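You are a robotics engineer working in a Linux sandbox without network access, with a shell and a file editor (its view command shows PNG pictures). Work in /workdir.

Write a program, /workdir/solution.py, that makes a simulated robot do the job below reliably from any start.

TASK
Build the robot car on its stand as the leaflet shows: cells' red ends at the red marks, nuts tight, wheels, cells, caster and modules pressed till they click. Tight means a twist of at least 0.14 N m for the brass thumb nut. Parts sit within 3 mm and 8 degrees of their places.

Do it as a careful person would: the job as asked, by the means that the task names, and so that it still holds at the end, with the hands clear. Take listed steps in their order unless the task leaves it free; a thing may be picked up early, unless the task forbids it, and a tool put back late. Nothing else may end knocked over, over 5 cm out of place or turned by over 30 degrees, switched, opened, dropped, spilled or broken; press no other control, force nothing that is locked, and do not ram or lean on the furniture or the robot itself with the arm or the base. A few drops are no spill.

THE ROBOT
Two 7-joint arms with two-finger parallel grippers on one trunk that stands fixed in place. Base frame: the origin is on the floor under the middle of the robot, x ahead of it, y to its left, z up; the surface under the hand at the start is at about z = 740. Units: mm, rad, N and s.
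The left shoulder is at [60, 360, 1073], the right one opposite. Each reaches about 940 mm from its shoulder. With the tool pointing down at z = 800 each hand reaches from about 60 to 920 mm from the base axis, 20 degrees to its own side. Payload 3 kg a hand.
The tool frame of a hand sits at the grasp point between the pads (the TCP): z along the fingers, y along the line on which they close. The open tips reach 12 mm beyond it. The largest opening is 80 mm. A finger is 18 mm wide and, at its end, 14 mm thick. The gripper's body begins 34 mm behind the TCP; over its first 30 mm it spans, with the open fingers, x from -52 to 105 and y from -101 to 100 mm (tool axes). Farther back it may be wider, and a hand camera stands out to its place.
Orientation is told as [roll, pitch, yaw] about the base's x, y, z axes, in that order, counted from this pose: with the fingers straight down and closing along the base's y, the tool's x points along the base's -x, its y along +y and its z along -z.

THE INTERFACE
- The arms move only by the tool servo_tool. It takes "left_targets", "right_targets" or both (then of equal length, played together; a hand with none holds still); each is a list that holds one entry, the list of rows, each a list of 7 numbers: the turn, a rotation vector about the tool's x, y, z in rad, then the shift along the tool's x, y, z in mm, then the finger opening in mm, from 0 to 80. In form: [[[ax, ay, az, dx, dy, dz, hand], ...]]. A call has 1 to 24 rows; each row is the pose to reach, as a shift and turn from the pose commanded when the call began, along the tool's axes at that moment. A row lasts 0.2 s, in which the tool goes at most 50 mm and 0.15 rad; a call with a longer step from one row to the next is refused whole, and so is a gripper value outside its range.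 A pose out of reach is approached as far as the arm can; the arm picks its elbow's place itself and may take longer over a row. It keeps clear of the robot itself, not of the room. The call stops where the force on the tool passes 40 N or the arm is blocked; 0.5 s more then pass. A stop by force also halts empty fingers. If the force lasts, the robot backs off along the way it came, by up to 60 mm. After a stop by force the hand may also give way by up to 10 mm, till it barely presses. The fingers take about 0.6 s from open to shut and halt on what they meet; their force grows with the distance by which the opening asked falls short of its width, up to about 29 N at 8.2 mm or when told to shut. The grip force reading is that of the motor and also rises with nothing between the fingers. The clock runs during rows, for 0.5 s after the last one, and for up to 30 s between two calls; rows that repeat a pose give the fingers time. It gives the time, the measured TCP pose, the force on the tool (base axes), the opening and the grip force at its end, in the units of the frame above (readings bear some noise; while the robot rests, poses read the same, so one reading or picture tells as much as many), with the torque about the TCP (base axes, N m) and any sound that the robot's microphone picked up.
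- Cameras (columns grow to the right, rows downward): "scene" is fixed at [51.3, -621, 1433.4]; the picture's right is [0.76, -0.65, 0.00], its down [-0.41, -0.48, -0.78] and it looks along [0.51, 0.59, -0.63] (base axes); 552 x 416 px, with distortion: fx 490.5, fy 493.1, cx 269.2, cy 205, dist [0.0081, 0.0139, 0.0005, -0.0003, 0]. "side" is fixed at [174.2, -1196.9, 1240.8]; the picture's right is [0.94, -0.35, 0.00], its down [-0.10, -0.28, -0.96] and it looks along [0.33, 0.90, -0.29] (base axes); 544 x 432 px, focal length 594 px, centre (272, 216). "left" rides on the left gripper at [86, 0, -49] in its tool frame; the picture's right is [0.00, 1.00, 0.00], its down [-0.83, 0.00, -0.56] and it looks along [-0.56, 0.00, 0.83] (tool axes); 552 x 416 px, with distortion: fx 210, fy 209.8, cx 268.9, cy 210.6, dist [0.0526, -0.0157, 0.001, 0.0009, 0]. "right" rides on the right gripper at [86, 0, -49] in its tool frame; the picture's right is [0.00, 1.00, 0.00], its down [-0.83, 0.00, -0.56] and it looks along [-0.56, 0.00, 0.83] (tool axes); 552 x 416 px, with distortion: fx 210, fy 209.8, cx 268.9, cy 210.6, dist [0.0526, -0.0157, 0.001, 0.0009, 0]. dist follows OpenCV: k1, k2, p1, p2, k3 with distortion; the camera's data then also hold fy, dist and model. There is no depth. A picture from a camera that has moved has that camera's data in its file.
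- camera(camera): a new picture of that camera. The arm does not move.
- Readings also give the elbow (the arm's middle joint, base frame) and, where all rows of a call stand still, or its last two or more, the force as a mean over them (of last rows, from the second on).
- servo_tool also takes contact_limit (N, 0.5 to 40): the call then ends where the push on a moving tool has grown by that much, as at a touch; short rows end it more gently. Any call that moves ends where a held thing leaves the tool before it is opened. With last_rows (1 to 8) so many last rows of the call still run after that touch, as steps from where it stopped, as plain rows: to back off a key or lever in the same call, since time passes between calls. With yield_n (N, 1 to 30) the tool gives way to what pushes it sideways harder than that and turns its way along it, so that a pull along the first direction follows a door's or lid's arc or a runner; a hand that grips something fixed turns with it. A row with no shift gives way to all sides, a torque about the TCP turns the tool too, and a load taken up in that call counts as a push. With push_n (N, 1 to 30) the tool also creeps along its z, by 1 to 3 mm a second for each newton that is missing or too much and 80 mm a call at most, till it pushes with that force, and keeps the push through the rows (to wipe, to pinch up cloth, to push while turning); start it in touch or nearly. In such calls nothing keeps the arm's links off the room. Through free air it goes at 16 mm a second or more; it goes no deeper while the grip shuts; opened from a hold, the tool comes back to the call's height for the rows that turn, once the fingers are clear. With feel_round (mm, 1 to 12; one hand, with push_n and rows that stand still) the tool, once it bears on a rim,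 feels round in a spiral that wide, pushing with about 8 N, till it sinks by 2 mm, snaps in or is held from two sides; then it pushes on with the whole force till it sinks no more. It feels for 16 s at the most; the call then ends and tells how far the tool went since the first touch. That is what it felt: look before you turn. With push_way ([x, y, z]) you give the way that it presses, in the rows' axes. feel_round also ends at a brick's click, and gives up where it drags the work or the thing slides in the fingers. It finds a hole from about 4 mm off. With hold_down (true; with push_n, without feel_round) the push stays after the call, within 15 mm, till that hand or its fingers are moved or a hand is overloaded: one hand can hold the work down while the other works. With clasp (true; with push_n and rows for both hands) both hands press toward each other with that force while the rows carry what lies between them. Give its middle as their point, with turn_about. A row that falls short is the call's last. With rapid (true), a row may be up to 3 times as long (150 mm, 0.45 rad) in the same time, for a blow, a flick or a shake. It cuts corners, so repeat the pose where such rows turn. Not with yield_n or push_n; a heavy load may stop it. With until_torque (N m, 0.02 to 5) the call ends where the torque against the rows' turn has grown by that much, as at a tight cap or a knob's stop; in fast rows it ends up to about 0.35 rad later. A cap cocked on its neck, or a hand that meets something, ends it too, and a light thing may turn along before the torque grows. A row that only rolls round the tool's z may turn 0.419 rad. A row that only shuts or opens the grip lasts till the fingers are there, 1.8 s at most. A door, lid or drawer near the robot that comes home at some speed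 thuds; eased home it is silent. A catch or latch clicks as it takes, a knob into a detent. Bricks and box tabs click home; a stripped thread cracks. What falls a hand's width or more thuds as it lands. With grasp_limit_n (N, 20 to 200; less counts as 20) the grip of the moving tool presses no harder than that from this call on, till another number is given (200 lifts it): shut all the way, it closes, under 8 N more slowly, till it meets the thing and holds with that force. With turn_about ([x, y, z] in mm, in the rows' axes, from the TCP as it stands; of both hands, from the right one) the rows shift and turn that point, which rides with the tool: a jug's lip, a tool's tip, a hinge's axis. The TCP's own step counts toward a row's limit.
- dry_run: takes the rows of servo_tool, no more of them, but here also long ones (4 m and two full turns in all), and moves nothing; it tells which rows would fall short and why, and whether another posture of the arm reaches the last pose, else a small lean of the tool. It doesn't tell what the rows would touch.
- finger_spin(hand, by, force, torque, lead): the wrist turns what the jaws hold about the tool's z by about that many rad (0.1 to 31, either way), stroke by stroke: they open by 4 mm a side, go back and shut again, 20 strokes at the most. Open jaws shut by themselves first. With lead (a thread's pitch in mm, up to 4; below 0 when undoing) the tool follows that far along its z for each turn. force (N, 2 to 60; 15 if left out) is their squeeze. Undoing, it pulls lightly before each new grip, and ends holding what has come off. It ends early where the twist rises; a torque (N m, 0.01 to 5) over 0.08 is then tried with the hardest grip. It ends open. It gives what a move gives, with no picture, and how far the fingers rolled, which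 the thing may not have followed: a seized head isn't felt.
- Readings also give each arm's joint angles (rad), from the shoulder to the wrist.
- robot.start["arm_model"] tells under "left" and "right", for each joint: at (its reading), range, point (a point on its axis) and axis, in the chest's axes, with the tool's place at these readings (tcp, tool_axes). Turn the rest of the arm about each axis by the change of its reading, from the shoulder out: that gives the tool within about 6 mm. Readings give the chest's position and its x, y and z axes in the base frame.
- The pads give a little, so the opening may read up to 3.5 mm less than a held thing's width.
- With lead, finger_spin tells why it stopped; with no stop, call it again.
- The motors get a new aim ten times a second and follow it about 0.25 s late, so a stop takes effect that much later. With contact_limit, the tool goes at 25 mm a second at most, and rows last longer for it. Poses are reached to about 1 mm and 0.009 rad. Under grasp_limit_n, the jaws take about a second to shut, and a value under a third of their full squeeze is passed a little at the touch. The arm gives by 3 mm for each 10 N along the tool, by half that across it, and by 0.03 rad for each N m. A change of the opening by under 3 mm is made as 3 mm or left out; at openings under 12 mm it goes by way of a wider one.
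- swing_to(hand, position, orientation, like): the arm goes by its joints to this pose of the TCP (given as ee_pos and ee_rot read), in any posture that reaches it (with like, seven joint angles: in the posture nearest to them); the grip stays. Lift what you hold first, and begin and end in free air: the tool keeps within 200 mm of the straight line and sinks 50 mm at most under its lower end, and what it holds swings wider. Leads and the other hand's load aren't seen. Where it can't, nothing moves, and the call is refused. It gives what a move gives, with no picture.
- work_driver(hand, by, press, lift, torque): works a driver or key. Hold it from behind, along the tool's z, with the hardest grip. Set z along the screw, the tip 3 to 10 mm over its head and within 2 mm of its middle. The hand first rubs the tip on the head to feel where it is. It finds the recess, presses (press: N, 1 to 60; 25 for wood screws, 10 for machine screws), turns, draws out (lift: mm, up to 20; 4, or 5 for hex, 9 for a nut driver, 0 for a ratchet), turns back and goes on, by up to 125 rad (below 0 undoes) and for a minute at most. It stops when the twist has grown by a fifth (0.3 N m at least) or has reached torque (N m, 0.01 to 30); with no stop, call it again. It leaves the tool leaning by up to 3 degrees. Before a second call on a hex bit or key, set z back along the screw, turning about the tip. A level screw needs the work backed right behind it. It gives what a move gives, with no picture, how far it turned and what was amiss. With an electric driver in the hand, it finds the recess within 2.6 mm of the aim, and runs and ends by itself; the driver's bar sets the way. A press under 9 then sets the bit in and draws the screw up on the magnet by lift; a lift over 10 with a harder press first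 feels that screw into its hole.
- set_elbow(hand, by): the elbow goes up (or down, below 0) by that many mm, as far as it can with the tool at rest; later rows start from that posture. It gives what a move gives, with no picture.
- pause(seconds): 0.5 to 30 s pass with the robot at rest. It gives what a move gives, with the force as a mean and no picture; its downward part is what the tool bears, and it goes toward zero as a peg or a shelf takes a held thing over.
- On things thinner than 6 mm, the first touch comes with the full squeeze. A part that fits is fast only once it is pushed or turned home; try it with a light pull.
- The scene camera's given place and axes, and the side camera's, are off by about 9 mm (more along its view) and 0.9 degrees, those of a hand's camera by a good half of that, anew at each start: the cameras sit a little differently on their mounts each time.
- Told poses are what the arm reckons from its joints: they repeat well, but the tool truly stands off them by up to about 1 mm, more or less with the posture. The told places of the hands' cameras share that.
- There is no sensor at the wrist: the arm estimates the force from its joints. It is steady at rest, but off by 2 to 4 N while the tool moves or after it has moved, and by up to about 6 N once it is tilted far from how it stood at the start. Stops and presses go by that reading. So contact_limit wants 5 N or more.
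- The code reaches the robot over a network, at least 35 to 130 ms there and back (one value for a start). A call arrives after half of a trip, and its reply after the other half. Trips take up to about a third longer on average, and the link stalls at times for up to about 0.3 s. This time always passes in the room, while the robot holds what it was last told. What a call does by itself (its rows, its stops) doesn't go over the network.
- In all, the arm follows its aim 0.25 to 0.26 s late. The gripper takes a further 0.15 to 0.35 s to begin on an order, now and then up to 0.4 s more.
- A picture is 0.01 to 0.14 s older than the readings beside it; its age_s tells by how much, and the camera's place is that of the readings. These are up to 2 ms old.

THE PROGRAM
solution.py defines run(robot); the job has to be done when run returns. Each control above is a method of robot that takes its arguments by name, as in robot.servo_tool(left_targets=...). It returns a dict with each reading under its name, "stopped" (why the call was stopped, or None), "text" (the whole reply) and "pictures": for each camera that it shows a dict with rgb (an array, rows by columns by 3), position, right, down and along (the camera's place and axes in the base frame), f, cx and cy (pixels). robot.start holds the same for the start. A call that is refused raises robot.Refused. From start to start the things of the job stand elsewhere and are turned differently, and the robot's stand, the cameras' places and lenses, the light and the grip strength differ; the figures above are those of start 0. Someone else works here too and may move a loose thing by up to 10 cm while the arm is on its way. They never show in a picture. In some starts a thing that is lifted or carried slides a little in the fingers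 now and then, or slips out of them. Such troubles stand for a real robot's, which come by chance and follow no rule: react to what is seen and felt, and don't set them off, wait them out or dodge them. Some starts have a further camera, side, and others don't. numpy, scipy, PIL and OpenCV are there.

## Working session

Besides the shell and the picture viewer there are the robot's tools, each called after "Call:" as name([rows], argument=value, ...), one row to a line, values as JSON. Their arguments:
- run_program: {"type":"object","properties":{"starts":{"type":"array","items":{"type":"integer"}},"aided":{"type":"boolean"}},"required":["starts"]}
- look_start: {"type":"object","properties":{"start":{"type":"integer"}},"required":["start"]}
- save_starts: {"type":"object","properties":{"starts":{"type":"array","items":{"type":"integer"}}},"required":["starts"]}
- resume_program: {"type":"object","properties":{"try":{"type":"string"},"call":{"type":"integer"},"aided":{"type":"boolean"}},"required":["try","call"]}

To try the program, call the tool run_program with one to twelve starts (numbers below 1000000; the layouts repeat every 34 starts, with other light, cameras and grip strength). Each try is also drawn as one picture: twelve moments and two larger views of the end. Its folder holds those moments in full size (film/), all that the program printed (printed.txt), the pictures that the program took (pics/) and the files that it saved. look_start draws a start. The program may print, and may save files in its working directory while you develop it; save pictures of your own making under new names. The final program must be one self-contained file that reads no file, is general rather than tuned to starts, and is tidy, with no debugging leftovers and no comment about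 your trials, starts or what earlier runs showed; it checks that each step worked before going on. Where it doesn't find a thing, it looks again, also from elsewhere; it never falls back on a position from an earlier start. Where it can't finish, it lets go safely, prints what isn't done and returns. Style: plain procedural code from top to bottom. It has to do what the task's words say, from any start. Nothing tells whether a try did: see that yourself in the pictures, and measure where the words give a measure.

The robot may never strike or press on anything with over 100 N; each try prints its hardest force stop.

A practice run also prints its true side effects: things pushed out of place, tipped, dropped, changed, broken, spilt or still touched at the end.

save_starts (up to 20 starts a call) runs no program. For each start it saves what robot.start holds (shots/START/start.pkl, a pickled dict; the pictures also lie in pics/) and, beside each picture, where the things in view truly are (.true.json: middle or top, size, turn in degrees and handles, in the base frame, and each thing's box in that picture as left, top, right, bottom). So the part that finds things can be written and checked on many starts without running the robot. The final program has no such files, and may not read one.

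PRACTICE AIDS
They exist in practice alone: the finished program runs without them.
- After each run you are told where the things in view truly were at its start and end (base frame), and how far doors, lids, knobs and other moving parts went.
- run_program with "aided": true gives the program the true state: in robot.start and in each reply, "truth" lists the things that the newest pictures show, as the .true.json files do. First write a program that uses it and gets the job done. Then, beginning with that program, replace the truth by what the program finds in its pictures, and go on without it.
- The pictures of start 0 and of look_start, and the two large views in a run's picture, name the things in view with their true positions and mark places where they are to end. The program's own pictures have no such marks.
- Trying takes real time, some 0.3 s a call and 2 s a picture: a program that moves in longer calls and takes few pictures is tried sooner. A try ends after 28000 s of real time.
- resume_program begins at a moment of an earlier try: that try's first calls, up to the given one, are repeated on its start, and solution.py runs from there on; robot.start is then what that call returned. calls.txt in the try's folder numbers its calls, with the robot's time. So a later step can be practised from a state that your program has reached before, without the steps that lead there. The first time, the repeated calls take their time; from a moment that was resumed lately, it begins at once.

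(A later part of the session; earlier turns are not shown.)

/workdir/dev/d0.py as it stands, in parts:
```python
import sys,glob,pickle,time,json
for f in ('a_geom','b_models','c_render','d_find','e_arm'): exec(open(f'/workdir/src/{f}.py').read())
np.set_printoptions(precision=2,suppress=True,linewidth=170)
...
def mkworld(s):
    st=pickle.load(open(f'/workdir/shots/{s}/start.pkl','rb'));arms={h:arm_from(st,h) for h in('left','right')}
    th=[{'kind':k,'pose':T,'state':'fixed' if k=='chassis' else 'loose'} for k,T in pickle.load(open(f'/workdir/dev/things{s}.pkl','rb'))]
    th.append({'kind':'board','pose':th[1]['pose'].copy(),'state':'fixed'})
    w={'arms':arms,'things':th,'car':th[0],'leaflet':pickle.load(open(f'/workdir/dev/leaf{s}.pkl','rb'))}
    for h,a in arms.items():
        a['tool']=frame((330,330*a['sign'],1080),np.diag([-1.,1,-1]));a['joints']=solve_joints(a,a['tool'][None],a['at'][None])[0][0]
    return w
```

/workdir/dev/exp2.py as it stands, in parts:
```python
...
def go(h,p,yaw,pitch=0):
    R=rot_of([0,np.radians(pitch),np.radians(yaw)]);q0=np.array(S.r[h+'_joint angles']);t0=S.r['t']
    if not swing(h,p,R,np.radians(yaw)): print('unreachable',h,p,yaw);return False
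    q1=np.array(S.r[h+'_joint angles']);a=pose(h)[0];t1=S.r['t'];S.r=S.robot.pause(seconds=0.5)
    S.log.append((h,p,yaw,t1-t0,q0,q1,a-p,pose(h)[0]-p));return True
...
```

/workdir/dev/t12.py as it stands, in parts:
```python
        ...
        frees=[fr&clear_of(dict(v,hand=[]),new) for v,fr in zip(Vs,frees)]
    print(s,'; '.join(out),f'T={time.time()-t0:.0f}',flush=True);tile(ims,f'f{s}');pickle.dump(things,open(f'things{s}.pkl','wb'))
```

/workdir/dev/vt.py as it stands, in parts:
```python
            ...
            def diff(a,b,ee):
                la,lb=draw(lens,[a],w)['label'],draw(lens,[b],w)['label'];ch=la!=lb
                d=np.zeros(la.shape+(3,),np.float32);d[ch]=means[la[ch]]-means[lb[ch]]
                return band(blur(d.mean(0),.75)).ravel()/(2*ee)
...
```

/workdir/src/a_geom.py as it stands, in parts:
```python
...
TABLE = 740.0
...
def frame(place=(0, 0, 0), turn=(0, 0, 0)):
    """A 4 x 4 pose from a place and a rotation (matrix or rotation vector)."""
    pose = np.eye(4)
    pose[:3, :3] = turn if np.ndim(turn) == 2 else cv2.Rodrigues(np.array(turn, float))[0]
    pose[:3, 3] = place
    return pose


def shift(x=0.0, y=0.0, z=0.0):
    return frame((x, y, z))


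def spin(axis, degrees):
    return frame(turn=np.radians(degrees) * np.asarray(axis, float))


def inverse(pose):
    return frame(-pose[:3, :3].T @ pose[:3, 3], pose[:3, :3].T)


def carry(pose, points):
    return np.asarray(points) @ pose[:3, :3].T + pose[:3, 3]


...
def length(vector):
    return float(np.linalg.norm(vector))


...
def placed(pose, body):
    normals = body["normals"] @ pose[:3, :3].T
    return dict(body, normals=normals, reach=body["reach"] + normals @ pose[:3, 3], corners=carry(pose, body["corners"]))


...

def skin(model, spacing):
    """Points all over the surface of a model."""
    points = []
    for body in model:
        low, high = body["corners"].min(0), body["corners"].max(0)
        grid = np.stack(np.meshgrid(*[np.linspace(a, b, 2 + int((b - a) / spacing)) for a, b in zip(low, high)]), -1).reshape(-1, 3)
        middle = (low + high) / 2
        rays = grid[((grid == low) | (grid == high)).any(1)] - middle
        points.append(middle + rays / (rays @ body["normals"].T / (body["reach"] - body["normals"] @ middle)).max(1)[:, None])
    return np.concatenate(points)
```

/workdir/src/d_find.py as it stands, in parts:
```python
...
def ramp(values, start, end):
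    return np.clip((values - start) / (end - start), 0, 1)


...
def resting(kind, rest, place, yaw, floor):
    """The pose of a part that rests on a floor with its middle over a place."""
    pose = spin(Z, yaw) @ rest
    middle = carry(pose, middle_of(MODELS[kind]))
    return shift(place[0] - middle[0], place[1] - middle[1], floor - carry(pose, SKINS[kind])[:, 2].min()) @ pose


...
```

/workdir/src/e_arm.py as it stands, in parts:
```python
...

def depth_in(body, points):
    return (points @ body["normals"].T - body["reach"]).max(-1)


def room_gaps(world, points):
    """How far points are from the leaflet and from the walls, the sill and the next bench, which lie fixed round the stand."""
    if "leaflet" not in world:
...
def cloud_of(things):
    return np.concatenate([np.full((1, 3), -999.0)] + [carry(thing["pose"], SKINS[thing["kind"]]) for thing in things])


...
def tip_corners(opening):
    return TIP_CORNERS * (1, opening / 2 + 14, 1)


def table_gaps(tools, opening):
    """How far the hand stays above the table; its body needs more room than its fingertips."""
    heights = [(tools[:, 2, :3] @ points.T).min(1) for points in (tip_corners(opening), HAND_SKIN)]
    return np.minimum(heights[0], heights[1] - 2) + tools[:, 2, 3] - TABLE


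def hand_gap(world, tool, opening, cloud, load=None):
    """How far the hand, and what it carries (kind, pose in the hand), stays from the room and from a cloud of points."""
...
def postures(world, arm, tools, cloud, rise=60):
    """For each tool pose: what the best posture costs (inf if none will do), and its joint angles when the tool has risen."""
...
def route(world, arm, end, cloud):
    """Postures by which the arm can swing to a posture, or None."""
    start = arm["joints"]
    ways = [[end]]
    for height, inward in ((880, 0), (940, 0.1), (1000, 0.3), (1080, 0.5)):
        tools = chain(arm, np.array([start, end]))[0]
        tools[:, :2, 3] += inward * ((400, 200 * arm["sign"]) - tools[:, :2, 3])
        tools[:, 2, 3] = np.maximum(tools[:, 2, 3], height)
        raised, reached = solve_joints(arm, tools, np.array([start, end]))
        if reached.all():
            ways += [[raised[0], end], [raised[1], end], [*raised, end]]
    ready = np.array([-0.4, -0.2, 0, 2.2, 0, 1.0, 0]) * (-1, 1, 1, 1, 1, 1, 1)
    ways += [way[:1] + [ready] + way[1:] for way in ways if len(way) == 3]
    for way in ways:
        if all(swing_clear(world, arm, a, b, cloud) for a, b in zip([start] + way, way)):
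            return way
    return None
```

```bash
cd /workdir; export OMP_NUM_THREADS=1 OPENBLAS_NUM_THREADS=1
python - <<'E'
s=open('src/e_arm.py').read()
s=s.replace('np.array([-0.4, -0.2, 0, 2.2, 0, 1.0, 0]) * (-1, 1, 1, 1, 1, 1, 1)','np.array([0.3, -0.1, 0, 2.2, 0, 1.0, -0.4])')
open('src/e_arm.py','w').write(s)
s=open('src/a_geom.py').read()
s=s.replace('''    return np.concatenate(points)
''','''    points = np.concatenate(points)
    buried = np.any([depth_in(body, points) < -0.3 for body in model], 0)
    return points[~buried]
''').replace('''def skin(''','''def depth_in(body, points):
    """How far points lie outside a solid; below 0 inside."""
    return (points @ body["normals"].T - body["reach"]).max(-1)


def skin(''')
open('src/a_geom.py','w').write(s)
s=open('src/e_arm.py').read()
s=s.replace('''def depth_in(body, points):
    return (points @ body["normals"].T - body["reach"]).max(-1)


''','')
open('src/e_arm.py','w').write(s)
E
cat > src/f_plan.py <<'E'


# ---------------------------------------------------------------- choosing grips

# The grip in which a part is fitted: the point between the pads, the line they close on, the part's width there,
# how low the fingertips may go on the part, and the leans of the tool that will do.
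UPRIGHT = (0, 7, -7, 14, -14, 21, -21)
GRIPS = {
    "caster": ((0, 0, 11), X, 17.9, 3.8, (0, 15, -15, 25, -25, 38, -38, 42, -42, 46, -57, -60)),
    "cell": ((0, 0, 0), Y, 17.8, -3.5, UPRIGHT),
    "motor": ((4, 0, 0), Y, 19, 4.5, UPRIGHT),
    "wheel": ((0, 0, 11), X, 57.7, 1.8, (33, 30, 27, 24, 21)),
    "deck": ((-30, 0, 0), Y, 58, -3.5, UPRIGHT),
    "nut": ((0, 0, 10), X, 21.3, 6.5, (0, 12, -12, 18, -18, 24, -24)),
    "servo": ((0, 0, 25), Y, 31, 13.5, UPRIGHT),
    "controller": ((-6, 0, 10), Y, 52.6, 6, UPRIGHT),
    "radio": ((0, 0, 20), Y, 6.3, 13, UPRIGHT),
    "buzzer": ((0, 0, 14), Y, 13.6, 8.5, UPRIGHT),
    "lamp": ((0, 0, 15), Y, 11.9, 8.5, UPRIGHT),
    "driver": ((2.2, 0, 20), Y, 21.7, 12, UPRIGHT),
    "sonar": ((2, 0, 20), Y, 44.9, 14, UPRIGHT),
}
# Where else it can be held, to fetch it or turn it over: point, closing line, width.
HOLDS = {
    "caster": [((0, 0, 11), X, 17.9)],
    "cell": [((0, 0, 0), Y, 17.8)],
    "motor": [((4, 0, 0), Y, 19), ((4, 0, 0), Z, 22.4), ((0, 0, 0), X, 63.8)],
    "wheel": [((0, 0, 10), X, 57.7)],
    "deck": [((-30, 0, 4), Y, 58)],
    "nut": [((0, 0, 9), X, 21.3)],
    "servo": [((0, 0, 17), Y, 31), ((0, 0, 14), X, 12)],
    "controller": [((-6, 0, 10), Y, 52.6)],
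    "radio": [((0, 0, 15), X, 18), ((0, 0, 17), Y, 6.3)],
    "buzzer": [((0, 0, 14), X, 13.6), ((0, 0, 14), Y, 13.6)],
    "lamp": [((-2.7, 0, 14.5), X, 17.3), ((0, 0, 14.5), Y, 11.9)],
    "driver": [((2.2, 0, 20), Y, 21.7), ((0, 0, 10), Y, 51.6)],
    "sonar": [((2, 0, 20), Y, 44.9)],
}
ROUND = {"caster": Z, "cell": X, "wheel": Z, "nut": Z}
RISE = 60


def hand_pose(point, closing, up, lean):
    """A tool pose with its pads on a point. It comes from above and leans about the closing line, camera down for a lean over 0."""
    down = closing * (up @ closing) - up
    down = down / length(down)
    return frame(point, np.c_[np.cross(closing, down), closing, down]) @ spin(Y, -lean) @ shift(z=-3.4)


def lowest_tip(tool, up, opening):
    return (carry(tool, tip_corners(opening)) @ up).min()


def twins(kind, pose, rolls=(0,)):
    """The poses in which a round part looks the same and offers a level grip, or one rolled by so many degrees."""
    if kind not in ROUND:
        return [pose]
    axis, closing, up = ROUND[kind], GRIPS[kind][1], pose[2, :3]
    if abs(up @ axis) > 0.9:
        return [pose @ spin(axis, turn) for turn in range(0, 360, 15)]
    level = np.degrees(np.arctan2(-up @ closing, up @ np.cross(axis, closing)))
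    return [pose @ spin(axis, level + half + roll) for roll in rolls for half in ((0, 180) if kind != "cell" else (0,))]


def upturned(kind, pose):
    """Of a cell's twins, the one with its z up."""
    pose = twins(kind, pose)[0] if kind == "cell" else pose
    return pose @ spin(X, 180) if kind == "cell" and pose[2, 2] < 0 else pose


def floor_at(world, kind, place):
    """The height of what a part at this place would rest on."""
    if kind == "deck" and "board" not in world:
        return TABLE + 18
    on_board = "board" in world and depth_in(placed(world["board"]["pose"], MODELS["board"][0]), np.r_[place[:2], TABLE + 3]) < 0
    return TABLE + (0 if not on_board else 18 if kind == "deck" else 6)


def best_pose(world, arm, tools, opening, cloud, extra=0.0, back=None):
    """Of tool poses, the one that costs least to reach with room to spare: (cost, its index, the posture above it)."""
    best = (np.inf, None, None)
    tools, costs = np.array(tools), np.full(len(tools), np.inf)
    joints, above = np.zeros((len(tools), 7)), table_gaps(tools, opening) >= 1.2
    if above.any():
        costs[above], joints[above] = postures(world, arm, tools[above], cloud, RISE)
    costs += extra
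    for k in np.argsort(costs):
        if costs[k] >= best[0]:
            break
        gap = hand_gap(world, tools[k], opening, cloud)
        for way in ([25 * Z] if back is None else [back, back + 25 * Z]) if gap >= 1 else ():
            gap = min(gap, hand_gap(world, frame(way) @ tools[k], opening, cloud))
        cost = costs[k] + 6 * ramp(gap, 4.5, 1) + ramp(gap, 15, 4.5) if gap >= 1 else np.inf
        best = min(best, (cost, k, joints[k]), key=lambda option: option[0])
    return best


def fitting_grips(step, seat):
    """The tool poses, in the part's axes, by which it can be put into its seat; each with its cost."""
    point, closing, width, level, leans = GRIPS[step["kind"]]
    up = -step["way"] @ seat[:3, :3]
    for lean in leans:
        for sign in (1,) if step["kind"] in ROUND and step["kind"] != "cell" else (1, -1):
            grip = hand_pose(point, sign * closing, up.round(), lean)
            yield frame(up.round() * (level - lowest_tip(grip, up.round(), width))) @ grip, 0.25 * abs(abs(lean) - abs(leans[0]))


def seat_options(world, step, arm, grip, cloud):
    """The best way for a hand to stand at the seat: (cost, the seat's twin in its host's axes, posture)."""
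    kind, seat = step["kind"], seat_of(step)
    rolls = step.get("rolls", (0,))
    seats = [seat @ spin(X, roll) for roll in rolls] if kind == "cell" else twins(kind, seat, rolls)
    tools = [frame(-step["way"] * step["short"]) @ twin @ grip for twin in seats]
    extra = 6 * np.abs([tool[2, 1] for tool in tools])
    back = -step["way"] * (step["depth"] + 10) if step["way"][2] == 0 else None
    cost, k, joints = best_pose(world, arm, tools, GRIPS[kind][2] + 4, cloud, extra, back)
    return cost, None if k is None else inverse(step["host"]["pose"]) @ seats[k], joints


def seat_of(step):
    return step["host"]["pose"] @ step["seat"]


def plan_fitting(world, thing, step):
    """The best way to take a part from where it lies straight to its seat, or None."""
    kind, best = thing["kind"], {"cost": np.inf}
    cloud, without = cloud_of(world["things"]), cloud_of([other for other in world["things"] if other is not thing])
    poses = twins(kind, upturned(kind, thing["pose"])) if kind != "cell" else [upturned(kind, thing["pose"])]
    for grip, cost in sorted(fitting_grips(step, seat_of(step)), key=lambda option: option[1]):
        for arm in world["arms"].values():
            if cost >= best["cost"] - 1:
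                break
            tools = [pose @ grip for pose in poses]
            take, k, above = best_pose(world, arm, tools, GRIPS[kind][2] + 9, cloud, 30 * np.abs([tool[2, 1] for tool in tools]))
            if cost + take < best["cost"]:
                put, seat, over_seat = seat_options(world, step, arm, grip, without)
                if cost + take + put < best["cost"]:
                    best = {"cost": cost + take + put, "arm": arm, "pose": poses[k], "grip": grip, "width": GRIPS[kind][2],
                            "above": above, "seat": seat, "over": over_seat}
    return best if "arm" in best else None


def free_spots(world, thing, count):
    """Clear places between the robot and the car, where both hands can work."""
    car = world["car"]["pose"][:2, 3]
    grid = np.array([(x, y) for x in np.arange(max(430, car[0] - 300), car[0] - 160, 20) for y in np.arange(-260, 261, 20)])
    room = cKDTree(cloud_of([other for other in world["things"] if other is not thing])[::4, :2]).query(grid)[0]
    costs = 12 * ramp(room, 130, 40) + np.abs(grid - (470, np.clip(thing["pose"][1, 3], -100, 100))).sum(1) / 60
    spots = []
    for spot in grid[np.argsort(costs)]:
        if len(spots) < count and all(length(spot - other) > 90 for other in spots):
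            spots.append(spot)
    return spots


def holding_grips(world, thing):
    """The ways to take hold of a part as it lies: (twin, tool pose in its axes, width, lean)."""
    kind = thing["kind"]
    floor = floor_at(world, kind, thing["pose"][:3, 3])
    for pose in twins(kind, thing["pose"])[::2 if abs(thing["pose"][2, 2]) > 0.9 else 1]:
        for point, closing, width in HOLDS[kind]:
            line = pose[:3, :3] @ closing
            signs = () if abs(line[2]) > 0.35 else (1,) if kind in ROUND and kind != "cell" else (1, -1)
            for sign, lean in itertools.product(signs, (0, 10, -10, 20, -20, 27, -30, 30, 32, -40, -46, -49, -51)):
                tool = hand_pose(carry(pose, point), sign * line, Z, lean)
                tool[2, 3] += max(0, floor + 1.5 - lowest_tip(tool, Z, width + 9))
                yield pose, inverse(pose) @ tool, width, lean


def plan_setting(world, thing, rest, spots):
    """The best way to put a part down on one of these spots so that it rests in a given way, or None."""
    kind, options, best = thing["kind"], [], {"cost": np.inf}
    cloud, without = cloud_of(world["things"]), cloud_of([other for other in world["things"] if other is not thing])
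    for pose, grip, width, lean in holding_grips(world, thing):
        for tilt, twin in itertools.product((0, 3, -3, 6, -6, 9, -9), twins(kind, rest)[:2]):
            goal = resting(kind, spin((twin @ grip)[:3, 1], tilt) @ twin, (0, 0), 0, TABLE)
            if table_gaps(np.array([goal @ grip, pose @ grip]), width + 9).min() >= 1.2 - 0.5 * (lean == 0):
                options.append((0.04 * abs(lean) + 0.5 * abs(tilt), pose, grip, width, goal))
                break
    for cost, pose, grip, width, goal in sorted(options, key=lambda option: option[0]):
        for arm in world["arms"].values():
            if cost >= best["cost"] - 2.5:
                break
            take, _, above = best_pose(world, arm, [pose @ grip], width + 9, cloud)
            if cost + take < best["cost"] - 1:
                goals = [shift(*spot) @ spin(Z, yaw) @ goal for spot in spots for yaw in range(0, 360, 30)]
                put, k, over = best_pose(world, arm, [shift(z=0.6) @ place @ grip for place in goals], width + 9, without,
                                         np.repeat(np.arange(len(spots)), 12))
                if cost + take + put < best["cost"]:
                    best = {"cost": cost + take + put, "arm": arm, "pose": pose, "grip": grip, "width": width,
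                            "above": above, "goal": goals[k], "rest": rest, "over": over}
    return best if "arm" in best else None


def tilt_between(kind, pose, other):
    """By how many degrees a part must be tipped to rest in one way instead of the other."""
    if kind in ROUND:
        return abs(np.diff(np.degrees(np.arccos(np.clip([pose[2, :3] @ ROUND[kind], other[2, :3] @ ROUND[kind]], -1, 1))))[0])
    return np.degrees(np.arccos(np.clip(pose[2, :3] @ other[2, :3], -1, 1)))


def plan_move(world, thing, step):
    """Straight to the seat if that can be done with ease, else to a free spot and as near upright as it can be turned."""
    kind = thing["kind"]
    fitting = plan_fitting(world, thing, step)
    if fitting and (fitting["cost"] < 16 or thing.get("moved")):
        return fitting
    home = step.get("home", LEVEL)
    now = tilt_between(kind, thing["pose"], home)
    rests = [rest for rest, _ in KINDS[kind][1] if tilt_between(kind, rest, home) < now + 12]
    spots = free_spots(world, thing, 3)
    for rest in sorted(rests, key=lambda rest: tilt_between(kind, rest, home) + 0.1 * tilt_between(kind, rest, thing["pose"])):
        setting = plan_setting(world, thing, rest, spots)
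        if setting and (not fitting or setting["cost"] < fitting["cost"] - 4):
            return setting
        if fitting:
            break
    return fitting
E
cat > src/h_job.py <<'E'


# ---------------------------------------------------------------- the job

def leaflet_steps():
    """Each part with what it goes onto, its seat there, the way and depth it goes in, and how far short of home the hand lets go."""
    def step(name, kind, host, seat, depth, short=0.0, way=-Z, **more):
        return dict(more, name=name, kind=kind, host=host, seat=seat, depth=depth, short=short, way=way)

    return [
        step("caster", "caster", "chassis", shift(-86.9), 15, 1.0, home=spin(X, 66)),
        step("left cell", "cell", "chassis", shift(6.15, 12.5, 9.4), 9, 5.5),
        step("right cell", "cell", "chassis", shift(6.15, -12.5, 9.4), 9, 8.0, rolls=(10, 15, 20)),
        step("left motor", "motor", "chassis", shift(12.25, 39.25, 11.2), 18, 4.0),
        step("right motor", "motor", "chassis", shift(12.25, -39.25, 11.2) @ spin(X, 180), 18, 4.0, home=spin(X, 180)),
        step("left wheel", "wheel", "left motor", shift(21.05, 14.25) @ ALONG_Y, 10, way=-Y, rolls=(0, 8, -8, 16, -16)),
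        step("right wheel", "wheel", "right motor", shift(21.05, 14.25) @ ALONG_Y, 10, way=Y, rolls=(0, 8, -8, 16, -16)),
        step("deck", "deck", "chassis", shift(z=POST), 17.4),
        step("front nut", "nut", "deck", shift(-50, 0, DECK), 13.8),
        step("rear nut", "nut", "deck", shift(50, 0, DECK), 13.8),
        step("servo", "servo", "deck", shift(-78.7, 0, DECK), 5.4),
        step("controller", "controller", "deck", shift(-0.4, 0, DECK), 4),
        step("radio", "radio", "deck", shift(-3.3, 39.9, DECK), 5.4),
        step("buzzer", "buzzer", "deck", shift(-3.3, -39.9, DECK), 5.4),
        step("left lamp", "lamp", "deck", shift(-99.3, 19.8, DECK), 5.4),
        step("right lamp", "lamp", "deck", shift(-99.3, -19.8, DECK), 5.4),
        step("driver", "driver", "controller", shift(-6, 0, 6), 8.3),
        step("sonar", "sonar", "servo", shift(z=29), 4.9),
    ]
E
cd dev; sed -i "s/'e_arm')/'e_arm','f_plan','h_job')/" d0.py; sed -i "s/^    for h,a in arms.items():/    w['board']=th[-1]\n    for h,a in arms.items():/" d0.py
cat > t17.py <<'E'
from d0 import *
for s in map(int,sys.argv[1:]):
    w=mkworld(s);named={'chassis':w['car']};out=[];t0=time.time()
    for st in leaflet_steps():
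        st['host']=named[st['host']];seat=seat_of(st);c=[t for t in w['things'] if t['kind']==st['kind'] and t['state']=='loose']
        if not c: out.append(st['name']+' none');continue
        th=min(c,key=lambda t:length(t['pose'][:3,3]-seat[:3,3])+(10*tilt_between('motor',t['pose'],seat) if t['kind']=='motor' else 0));txt=st['name'].replace('left ','L').replace('right ','R')[:5]
        for a in range(3):
            t=time.time();p=plan_move(w,th,st)
            if p is None: txt+=' FAIL';break
            le=lambda T:np.degrees(np.arccos(-T[2,2]))*np.sign(-T[2,0])
            if 'goal' in p:
                txt+=f" {p['arm']['side'][0]}{le(p['pose']@p['grip']):.0f}>{le(p['goal']@p['grip']):.0f}[{p['cost']:.0f}]"
                th['pose']=resting(th['kind'],p['rest'],p['goal'][:2,3],0,740);y=max(range(0,360,5),key=lambda y:np.trace((spin(Z,y)@p['rest']@inverse(p['goal']))[:3,:3]));th['pose']=resting(th['kind'],p['rest'],p['goal'][:2,3],y,740);th['moved']=1
            else: txt+=f" {p['arm']['side'][0].upper()}{le(p['pose']@p['grip']):.0f}>{le(st['host']['pose']@p['seat']@p['grip']):.0f}[{p['cost']:.0f}]";break
        th['pose']=seat;th['state']='fitted';named[st['name']]=th;out.append(txt)
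    print(s,'; '.join(out),f'T={time.time()-t0:.0f}',flush=True)
E
python t17.py 0 1 & python t17.py 2 5; wait
```

```text
2 caste FAIL; Lcell R-2>0[7]; Rcell l-0>1[3] l0>0[1] l0>0[1]; Lmoto L1>0[8]; Rmoto R-2>0[8]; Lwhee r0>0[1] l0>0[1] l0>0[1]; Rwhee l-1>0[2] R33>-57[5]; deck R-0>0[12]; front R-11>-12[11]; rear  R1>0[3]; servo r30>-55[3] R0>0[2]; contr FAIL; radio r0>-0[1] l-0>-0[1] l-0>-0[1]; buzze r32>-52[6] l0>0[1] l0>0[1]; Llamp r-46>35[12] R0>0[5]; Rlamp r32>-52[6] L0>0[5]; drive R6>7[9]; sonar r-0>1[1] l30>-57[5] L0>0[1] T=26
0 caste FAIL; Lcell R1>-0[7]; Rcell FAIL; Lmoto L-4>0[9]; Rmoto R0>-0[7]; Lwhee r-0>0[1] l0>0[1] l0>0[1]; Rwhee l-0>-0[1] R33>-59[5]; deck L1>-0[12]; front R-1>-0[2]; rear  R1>-0[2]; servo r27>-55[7] L0>-0[2]; contr r-1>0[1] l0>0[1] l0>0[1]; radio r32>32[9] l-0>-0[1] l-0>-0[1]; buzze r32>-52[6] l0>0[1] l0>0[1]; Llamp l1>-1[1] r32>-52[6] R0>-0[5]; Rlamp FAIL; drive L0>-0[7]; sonar FAIL T=27
1 caste FAIL; Lcell L2>0[7]; Rcell l-0>-0[1] l0>0[1] l0>0[1]; Lmoto L-4>-0[10]; Rmoto L-1>0[8]; Lwhee r-0>0[1] r0>0[1] r0>0[1]; Rwhee l10>9[2] R33>-57[4]; deck L-7>-7[14]; front FAIL; rear  R21>18[8]; servo l-0>2[2] l32>-53[3] L0>0[2]; contr l-1>-1[1] l0>0[1] l0>0[1]; radio r10>9[3] l-0>-0[1] l-0>-0[1]; buzze FAIL; Llamp r-1>0[1] l32>-52[6] L0>0[5]; Rlamp r32>-52[6] L0>-0[5]; drive R-8>-7[8]; sonar r30>-56[4] R0>0[1] T=28
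5 caste L-12>-15[12]; Lcell L-2>-1[7]; Rcell l-0>-0[2] l0>0[1] l0>0[1]; Lmoto L-3>-1[9]; Rmoto R-2>-1[8]; Lwhee r0>0[1] l0>0[1] l0>0[1]; Rwhee l-0>1[1] R33>-59[4]; deck l10>10[3] l30>30[4] l-20>-20[3]; front R26>24[8]; rear  R2>-1[2]; servo r20>-55[8] R0>-1[2]; contr r-1>0[4] l0>0[1] l0>0[1]; radio r10>9[2] l-0>-0[1] l-0>-0[1]; buzze r32>-52[7] l0>0[1] l0>0[1]; Llamp r32>-52[6] L0>-1[5]; Rlamp r32>-52[10] L0>-1[5]; drive FAIL; sonar r32>-56[4] L0>-1[1] T=34
```

```bash
cd /workdir && ls && wc -l src/*.py dev/*.py
```

```text
dev
pics
runs
shots
solution.py
src
start0
tab.py
tab2.py
v
   143 src/a_geom.py
   121 src/b_models.py
   182 src/c_render.py
   231 src/d_find.py
   165 src/e_arm.py
   218 src/f_plan.py
    29 src/h_job.py
    30 dev/base0.py
    48 dev/d0.py
    58 dev/exp1.py
    31 dev/exp2.py
    22 dev/geo.py
    61 dev/kin0.py
    17 dev/mosaic.py
    85 dev/pm.py
    10 dev/sheet.py
     7 dev/sheet2.py
    12 dev/t1.py
    11 dev/t10.py
     8 dev/t11.py
    29 dev/t12.py
     7 dev/t13.py
     9 dev/t14.py
    10 dev/t15.py
     8 dev/t16.py
    17 dev/t17.py
    17 dev/t2.py
    23 dev/t3.py
    27 dev/t4.py
    14 dev/t5.py
    13 dev/t6.py
    13 dev/t7.py
     9 dev/t8.py
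    18 dev/t9.py
   111 dev/vt.py
     4 dev/zoom.py
  1818 total
Models final in src/b_models.py. Finger model + nominal mount N gives camera mount to .3mm/.2deg (needs good init; sigma>3 diverges). Told camera vs told tool differ ~1mm in base frame.
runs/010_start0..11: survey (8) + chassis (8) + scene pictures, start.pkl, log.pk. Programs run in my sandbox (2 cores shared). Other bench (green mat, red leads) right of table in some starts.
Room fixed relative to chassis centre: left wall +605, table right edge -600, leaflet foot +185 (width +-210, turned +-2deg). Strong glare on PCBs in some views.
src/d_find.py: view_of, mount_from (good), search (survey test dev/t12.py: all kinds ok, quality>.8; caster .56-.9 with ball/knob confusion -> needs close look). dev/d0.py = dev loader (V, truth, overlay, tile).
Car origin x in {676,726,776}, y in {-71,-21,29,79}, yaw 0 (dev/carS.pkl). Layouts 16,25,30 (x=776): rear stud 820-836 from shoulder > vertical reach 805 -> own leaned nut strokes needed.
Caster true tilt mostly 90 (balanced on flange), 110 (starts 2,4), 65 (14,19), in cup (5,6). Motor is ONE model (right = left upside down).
```

```bash
cd /workdir && cat src/a_geom.py src/b_models.py
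```

```text
import functools
import itertools

import cv2
import numpy as np
from scipy.spatial import ConvexHull, cKDTree
from scipy.spatial.transform import Rotation

TABLE = 740.0
X, Y, Z = np.eye(3)


# ---------------------------------------------------------------- poses

def frame(place=(0, 0, 0), turn=(0, 0, 0)):
    """A 4 x 4 pose from a place and a rotation (matrix or rotation vector)."""
    pose = np.eye(4)
    pose[:3, :3] = turn if np.ndim(turn) == 2 else cv2.Rodrigues(np.array(turn, float))[0]
    pose[:3, 3] = place
    return pose


def shift(x=0.0, y=0.0, z=0.0):
    return frame((x, y, z))


def spin(axis, degrees):
    return frame(turn=np.radians(degrees) * np.asarray(axis, float))


def inverse(pose):
    return frame(-pose[:3, :3].T @ pose[:3, 3], pose[:3, :3].T)


def carry(pose, points):
    return np.asarray(points) @ pose[:3, :3].T + pose[:3, 3]


def turn_of(pose):
    return Rotation.from_matrix(pose[:3, :3]).as_rotvec()


def heading(vector):
    return float(np.degrees(np.arctan2(vector[1], vector[0])))


def length(vector):
    return float(np.linalg.norm(vector))


def cross_matrix(v):
    return np.array([[0, -v[2], v[1]], [v[2], 0, -v[0]], [-v[1], v[0], 0.0]])


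def adjoint(pose):
    """Maps a small move (shift, turn) from a pose's own axes to its parent's."""
    turn = pose[:3, :3]
    return np.block([[turn, cross_matrix(pose[:3, 3]) @ turn], [np.zeros((3, 3)), turn]])


# ---------------------------------------------------------------- convex solids

def solid(normals, reach, faces, low, high, colour):
    normals = np.array(normals, float)
    size = np.linalg.norm(normals, axis=1)
    return {"normals": normals / size[:, None], "reach": np.array(reach) / size, "faces": np.array(faces),
            "corners": np.array(list(itertools.product(*zip(low, high))), float), "colour": colour}


def box(xs, ys, zs, colour, bevel=0.0, cuts=()):
    """A box. All edges may be bevelled; a cut (normal, depth) chamfers one edge."""
    low, high = np.sort([xs, ys, zs]).T
    normals = [X, Y, Z, -X, -Y, -Z]
    depths = [0.0] * 6
    if bevel:
        cuts = [(a + b, bevel) for a, b in itertools.combinations(normals, 2) if a @ b == 0]
    for normal, depth in cuts:
        normals.append(np.array(normal, float))
        depths.append(depth)
    reach = [np.maximum(n * low, n * high).sum() - d for n, d in zip(normals, depths)]
    return solid(normals, reach, range(len(normals)), low, high, colour)


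def lathe(profile, colour, sides=20, smooth=False):
    """A convex body of revolution about z, from (radius, z) pairs going upward."""
    angles = np.arange(sides) * 2 * np.pi / sides
    fit = (2 + np.cos(np.pi / sides)) / 3
    normals, reach, faces = [-Z, Z], [-profile[0][1], profile[-1][1]], [0, 1]
    for k, ((r0, z0), (r1, z1)) in enumerate(zip(profile, profile[1:])):
        normals += [(np.cos(a) * (z1 - z0), np.sin(a) * (z1 - z0), (r0 - r1) * fit) for a in angles]
        reach += [(r0 * (z1 - z0) + z0 * (r0 - r1)) * fit] * sides
        faces += [2 if smooth else 2 + k] * sides
    r = max(radius for radius, _ in profile)
    return solid(normals, reach, faces, (-r, -r, profile[0][1]), (r, r, profile[-1][1]), colour)


def rod(radius, z0, z1, colour, sides=20):
    return lathe([(radius, z0), (radius, z1)], colour, sides)


def ball(radius, colour):
    angles = np.radians(np.linspace(-80, 80, 7))
    return lathe(list(zip(radius * 1.015 * np.cos(angles), radius * 1.015 * np.sin(angles))), colour, 14, True)


def placed(pose, body):
    normals = body["normals"] @ pose[:3, :3].T
    return dict(body, normals=normals, reach=body["reach"] + normals @ pose[:3, 3], corners=carry(pose, body["corners"]))


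def socket(x, y, half_x, half_y, wall, z0, z1, colour, chamfer):
    """Four walls round a pocket, chamfered on the inside."""
    walls = []
    for s in (1, -1):
        walls.append(box((x + s * half_x, x + s * (half_x + wall)), (y - half_y - wall, y + half_y + wall), (z0, z1),
                         colour, cuts=[((-s, 0, 1), chamfer)]))
        walls.append(box((x - half_x - wall, x + half_x + wall), (y + s * half_y, y + s * (half_y + wall)), (z0, z1),
                         colour, cuts=[((0, -s, 1), chamfer)]))
    return walls


def hull(points, colour):
    planes = np.unique(ConvexHull(points).equations.round(4), axis=0)
    return dict(solid(planes[:, :3], -planes[:, 3], range(len(planes)), (0, 0, 0), (0, 0, 0), colour), corners=np.array(points, float))


def depth_in(body, points):
    """How far points lie outside a solid; below 0 inside."""
    return (points @ body["normals"].T - body["reach"]).max(-1)


def skin(model, spacing):
    """Points all over the surface of a model."""
    points = []
    for body in model:
        low, high = body["corners"].min(0), body["corners"].max(0)
        grid = np.stack(np.meshgrid(*[np.linspace(a, b, 2 + int((b - a) / spacing)) for a, b in zip(low, high)]), -1).reshape(-1, 3)
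        middle = (low + high) / 2
        rays = grid[((grid == low) | (grid == high)).any(1)] - middle
        points.append(middle + rays / (rays @ body["normals"].T / (body["reach"] - body["normals"] @ middle)).max(1)[:, None])
    points = np.concatenate(points)
    buried = np.any([depth_in(body, points) < -0.3 for body in model], 0)
    return points[~buried]


# ---------------------------------------------------------------- the things
# A part's axes are the car's once it is fitted: x to the rear, y to the robot's left, z up.
# The car's origin lies on the chassis plate, midway between its studs. Colours are told against the table's.

BLACK, WHITE, SILVER, WOOD = (0.22, 0.24, 0.27), (1.1, 1.18, 1.28), (0.95, 1.02, 1.1), (1.0, 0.78, 0.52)
RED, ORANGE, YELLOW, BRASS = (0.95, 0.27, 0.29), (1.3, 0.68, 0.39), (1.15, 0.98, 0.3), (0.9, 0.73, 0.24)
GREEN, TEAL, PURPLE = (0.22, 0.48, 0.35), (0.27, 0.85, 0.86), (0.58, 0.4, 0.85)
NAVY, BLUE = (0.3, 0.47, 1.15), (0.28, 0.54, 0.98)
ALONG_X, ALONG_Y = spin(Y, 90), spin(X, -90)
PLATE, POST, DECK = 26.6, 22.9, 3.6


def chassis_model():
    model = [box((-107.7, 60.5), (-51.7, 51.7), (-2.4, 0), BLUE), placed(shift(-86.9), rod(9.7, -1, 0.03, BLACK, 24)),
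             box((-29, 41.3), (-25.1, 25.1), (0, 0.3), BLACK), box((-29, 41.3), (-2.3, 2.3), (0, 9.75), BLACK)]
    model += socket(6.15, 0, 32.2, 22.2, 3, 0, 9.8, BLACK, 0.8)
    for s in (1, -1):
        model += [box((50 * s - 5.25, 50 * s + 5.25), (-19.7, 19.7), (0, POST), BLUE),
                  placed(shift(50 * s), lathe([(2.3, POST), (2.3, 38.8), (1.5, 40.3)], SILVER, 12, True)),
                  box((-107.7, -22.3), (51.7 * s, 49.6 * s), (0, 9.1), BLUE), box((29, 37), (51.7 * s, 49.15 * s), (0, 8.4), BLUE),
                  box((-21.8, -9.8), (11.2 * s, 13.8 * s), (0, 0.4), RED), box((-17.1, -14.5), (6.5 * s, 18.5 * s), (0, 0.41), RED),
                  box((-33.25, -29.1), (4.5 * s, 20.5 * s), (0, 9.65), RED)]
        for end, d in ((-22.3, 1), (46.7, -1)):
            legs = (end + 0.05 * d, end + 8.6 * d)
            model += [box((end, end + 2.55 * d), (26.85 * s, 51.7 * s), (0, 18.1), BLUE, cuts=[((d, 0, 1), 1.3)]),
                      box(legs, (26.85 * s, 29.4 * s), (0, 18.1), BLUE, cuts=[((0, s, 1), 1.3)]),
                      box(legs, (51.7 * s, 49.15 * s), (0, 18.1), BLUE, cuts=[((0, -s, 1), 1.3)])]
        model += [box((-116.1, -109.6), (22.7 * s, 38.3 * s), (-PLATE, 1.5), WOOD), box((62.2, 68.8), (22.7 * s, 38.3 * s), (-PLATE, 1.5), WOOD),
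                  box((-61.8, -34.3), (52.3 * s, 60.4 * s), (-PLATE, 1.5), WOOD), box((-109.5, 62.1), (22.7 * s, 37.9 * s), (-PLATE, -2.6), WOOD),
                  box((-60.5, -34.6), (60.4 * s, 85.9 * s), (-PLATE, 2 - PLATE), SILVER)]
    return model


def deck_model():
    model = [box((-108.5, 60.5), (-29, 29), (0, DECK), WHITE), box((-19.2, 38.4), (-52.2, 52.2), (0.01, DECK - 0.01), WHITE)]
    model += [placed(shift(x), rod(2.85, 1, DECK + 0.03, BLACK, 16)) for x in (-50, 50)]
    for end, d in ((-35.8, 1), (35, -1)):
        model.append(box((end, end + 2 * d), (-29, 29), (DECK, 7.6), WHITE))
        model += [box((end + 0.05 * d, end + 10.5 * d), (29 * s, 27 * s), (DECK, 7.6), WHITE) for s in (1, -1)]
    for x, y, half_x, half_y in ((-78.7, 0, 6.2, 11.7), (-99.3, 19.8, 6.2, 6.2), (-99.3, -19.8, 6.2, 6.2),
                                 (-3.3, 39.9, 9.15, 5.15), (-3.3, -39.9, 7.2, 7.2)):
        model += socket(x, y, half_x, half_y, 2.05, DECK, 9, BLACK, 1.2)
    return model


def board_model():
    """The wooden board with the caster's cup, in the axes of the deck that lies on it."""
    cup = [rod(14.8, -12, 8, WOOD), rod(10, 0, 8.03, BLACK)]
    return [box((-123, 75), (-60, 149), (-18, -12), WOOD)] + [placed(shift(36, 112), body) for body in cup]


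def wheel_model():
    face = [rod(21.7, 18, 19.3, WHITE, 30), rod(19.9, 18, 19.35, BLACK, 30), rod(6, 18, 19.6, RED)]
    spokes = [placed(spin(Z, 72 * k), box((3, 20.5), (-2, 2), (18, 19.4), WHITE)) for k in range(5)]
    return [rod(28.85, 0, 19.2, BLACK, 30)] + face + spokes


@functools.cache
def finger_models(opening):
    def slab(rows, colour):
        return hull([(s * x, opening / 2 + y, z) for x, ys, z in rows for y in ys for s in (1, -1)], colour)

    finger = [slab([(8.7, (0, 9.4), -5.45), (8.7, (0, 9.4), 9.3), (5.7, (0, 9.4), 12.3)], BLACK),
              slab([(8.9, (9.4, 14.05), -5.8), (8.9, (9.4, 14.05), 9.3), (5.9, (9.4, 14.05), 12.3)], WHITE),
              slab([(8.9, (7.95, 15.55), -5.8), (10.15, (17.7, 25.4), -22.75)], WHITE),
              box((-10.15, 10.15), (opening / 2 + 11.8, opening / 2 + 25.4), (-42, -22.8), WHITE)]
    return finger + [placed(spin(Z, 180), body) for body in finger]


MODELS = {
    "chassis": chassis_model(),
    "deck": deck_model(),
    "board": board_model(),
    "leaflet": [hull([(x, y, z) for x, z in ((0, 0), (150, 260), (170, 0)) for y in (-212, 212)], WHITE)],
    "motor": [box((-4.8, 31.9), (-9.5, 9.5), (-11.2, 11.2), YELLOW, 1.5), box((-16.1, -5.1), (-8.4, 8.4), (-10.3, 10.3), YELLOW, 2),
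              box((-27.7, -16.3), (-8.3, 8.3), (-10, 10), SILVER, 3), box((-31.9, -28.4), (-9.3, 9.3), (-11.2, 11.2), BLACK, 0.6),
              placed(shift(21.05) @ ALONG_Y, rod(2.55, 9.5, 23.5, WHITE, 12))],
    "wheel": wheel_model(),
    "caster": [rod(13.9, 0, 2.9, WHITE, 24), lathe([(8.95, 2.9), (8.95, 15.6), (8, 16.6)], WHITE),
               lathe([(7.4, -12.5), (9.35, -10.5), (9.35, 0)], WHITE), placed(shift(z=-12), ball(6.7, SILVER))],
    "cell": [placed(ALONG_X, body) for body in (rod(8.9, -22.4, 32, TEAL), rod(8.9, -31.2, -22.4, RED), rod(3, -32.6, -31.2, SILVER, 12))],
    "nut": [rod(10.65, 3.8, 14, BRASS), rod(6.55, 0, 3.8, BRASS), rod(2.75, 13, 14.05, BLACK, 12)],
    "servo": [box((-6, 6), (-11.45, 11.45), (0, 22.7), NAVY, 0.4), box((-5.9, 5.9), (-15.5, 15.5), (16, 17.9), NAVY),
              rod(5.25, 22.7, 26.8, WHITE), box((-8.3, 8.3), (-10.5, 10.5), (26.9, 29), WHITE)]
             + socket(0, 0, 6.25, 8.4, 2.25, 26.8, 33.9, WHITE, 1.3),
    "controller": [box((-33.3, 33.3), (-26.3, 26.3), (0, 4.1), BLACK), box((-33.3, 33.3), (-26.3, 26.3), (4.1, 6), GREEN),
                   box((20.1, 32.8), (-0.3, 11.8), (6, 13.5), SILVER, 0.5), placed(shift(27.1, -14.1), rod(2.7, 6, 12.5, NAVY, 12)),
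                   placed(shift(-5.9) @ spin(Z, 45), box((-6, 6), (-6, 6), (6, 7.2), BLACK))]
                  + socket(-6, 22, 21.3, 2.25, 2.1, 6, 14.3, BLACK, 1.2) + socket(-6, -22, 13.3, 2.25, 2.1, 6, 14.3, BLACK, 1.2),
    "driver": [box((-24, 24), (-25.8, 25.8), (7.9, 9.4), RED), box((-21, 21), (20, 24), (0, 7.9), BLACK),
               box((-13, 13), (-24, -20), (0, 7.9), BLACK), box((-7.6, 12.1), (-10.1, 10.1), (9.4, 13.4), BLACK)]
              + [box((-7.65, 12.15), (y - 0.73, y + 0.73), (9.4, 25.3), BLACK) for y in np.linspace(-10.1, 10.1, 6)]
              + [box((-22.7, -14.6), (9.5 * s, 20.4 * s), (9.4, 18.5), BLUE, 0.5) for s in (1, -1)],
    "radio": [box((-8.8, 8.8), (-5, 5), (0, 7), BLACK), box((-9, 9), (-0.7, 0.7), (7, 32.8), PURPLE), box((-6.9, 6.9), (-3.15, 3.15), (9.3, 22.8), SILVER)],
    "buzzer": [box((-6.9, 6.9), (-6.9, 6.9), (0, 6.9), BLACK), lathe([(6.8, 6.9), (6.8, 18), (5.8, 18.95)], BLACK), rod(5.25, 18, 19.05, WHITE)],
    "lamp": [box((-5.95, 5.95), (-5.95, 5.95), (0, 20.9), ORANGE, 0.4), placed(shift(-6.75, 0, 14.45), ball(4.55, WHITE))],
    "sonar": [box((-5.8, 5.8), (-7.9, 7.9), (0, 8), BLACK), box((3.6, 5.3), (-22.45, 22.45), (8, 28.9), BLUE)]
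             + [placed(shift(0, y, 18.4) @ ALONG_X, rod(8, -8.3, 3.6, SILVER)) for y in (13, -13)],
}
SKINS = {kind: skin(model, 8 if kind in ("board", "leaflet") else 3) for kind, model in MODELS.items()}

# The colour that gives a kind away, and the ways it can rest (the usual ones first), each with the turn after which it looks the same.
LEVEL = np.eye(4)
KINDS = {
    "chassis": (BLUE, [(LEVEL, 360)]),
    "deck": (WHITE, [(LEVEL, 360)]),
    "motor": (YELLOW, [(LEVEL, 360), (spin(X, 180), 360), (spin(X, 90), 360), (spin(Y, -15) @ spin(X, -90), 360)]),
    "controller": (GREEN, [(LEVEL, 360)]),
    "driver": (RED, [(LEVEL, 360)]),
    "wheel": (BLACK, [(LEVEL, 72), (spin(X, 180), 1), (spin(X, 90), 360)]),
    "cell": (TEAL, [(LEVEL, 360)]),
    "sonar": (BLUE, [(spin(Y, -90), 360), (spin(Y, 91.4), 360), (LEVEL, 360)]),
    "servo": (NAVY, [(spin(Y, 84.7), 360), (LEVEL, 180), (spin(X, 76), 360), (spin(X, 180), 180)]),
    "lamp": (ORANGE, [(spin(X, 90), 360), (spin(X, -90), 360), (spin(Y, 90), 360), (spin(Y, -70), 360), (LEVEL, 360)]),
    "radio": (PURPLE, [(spin(X, 96.7), 360), (LEVEL, 180)]),
    "nut": (BRASS, [(LEVEL, 1), (spin(X, 180), 1), (spin(X, 90), 360)]),
    "buzzer": (BLACK, [(spin(X, 90), 360), (LEVEL, 90)]),
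    "caster": (WHITE, [(spin(X, 90), 360), (spin(X, 110), 360), (spin(X, 66), 360), (LEVEL, 1), (spin(X, 180), 1)]),
}
```

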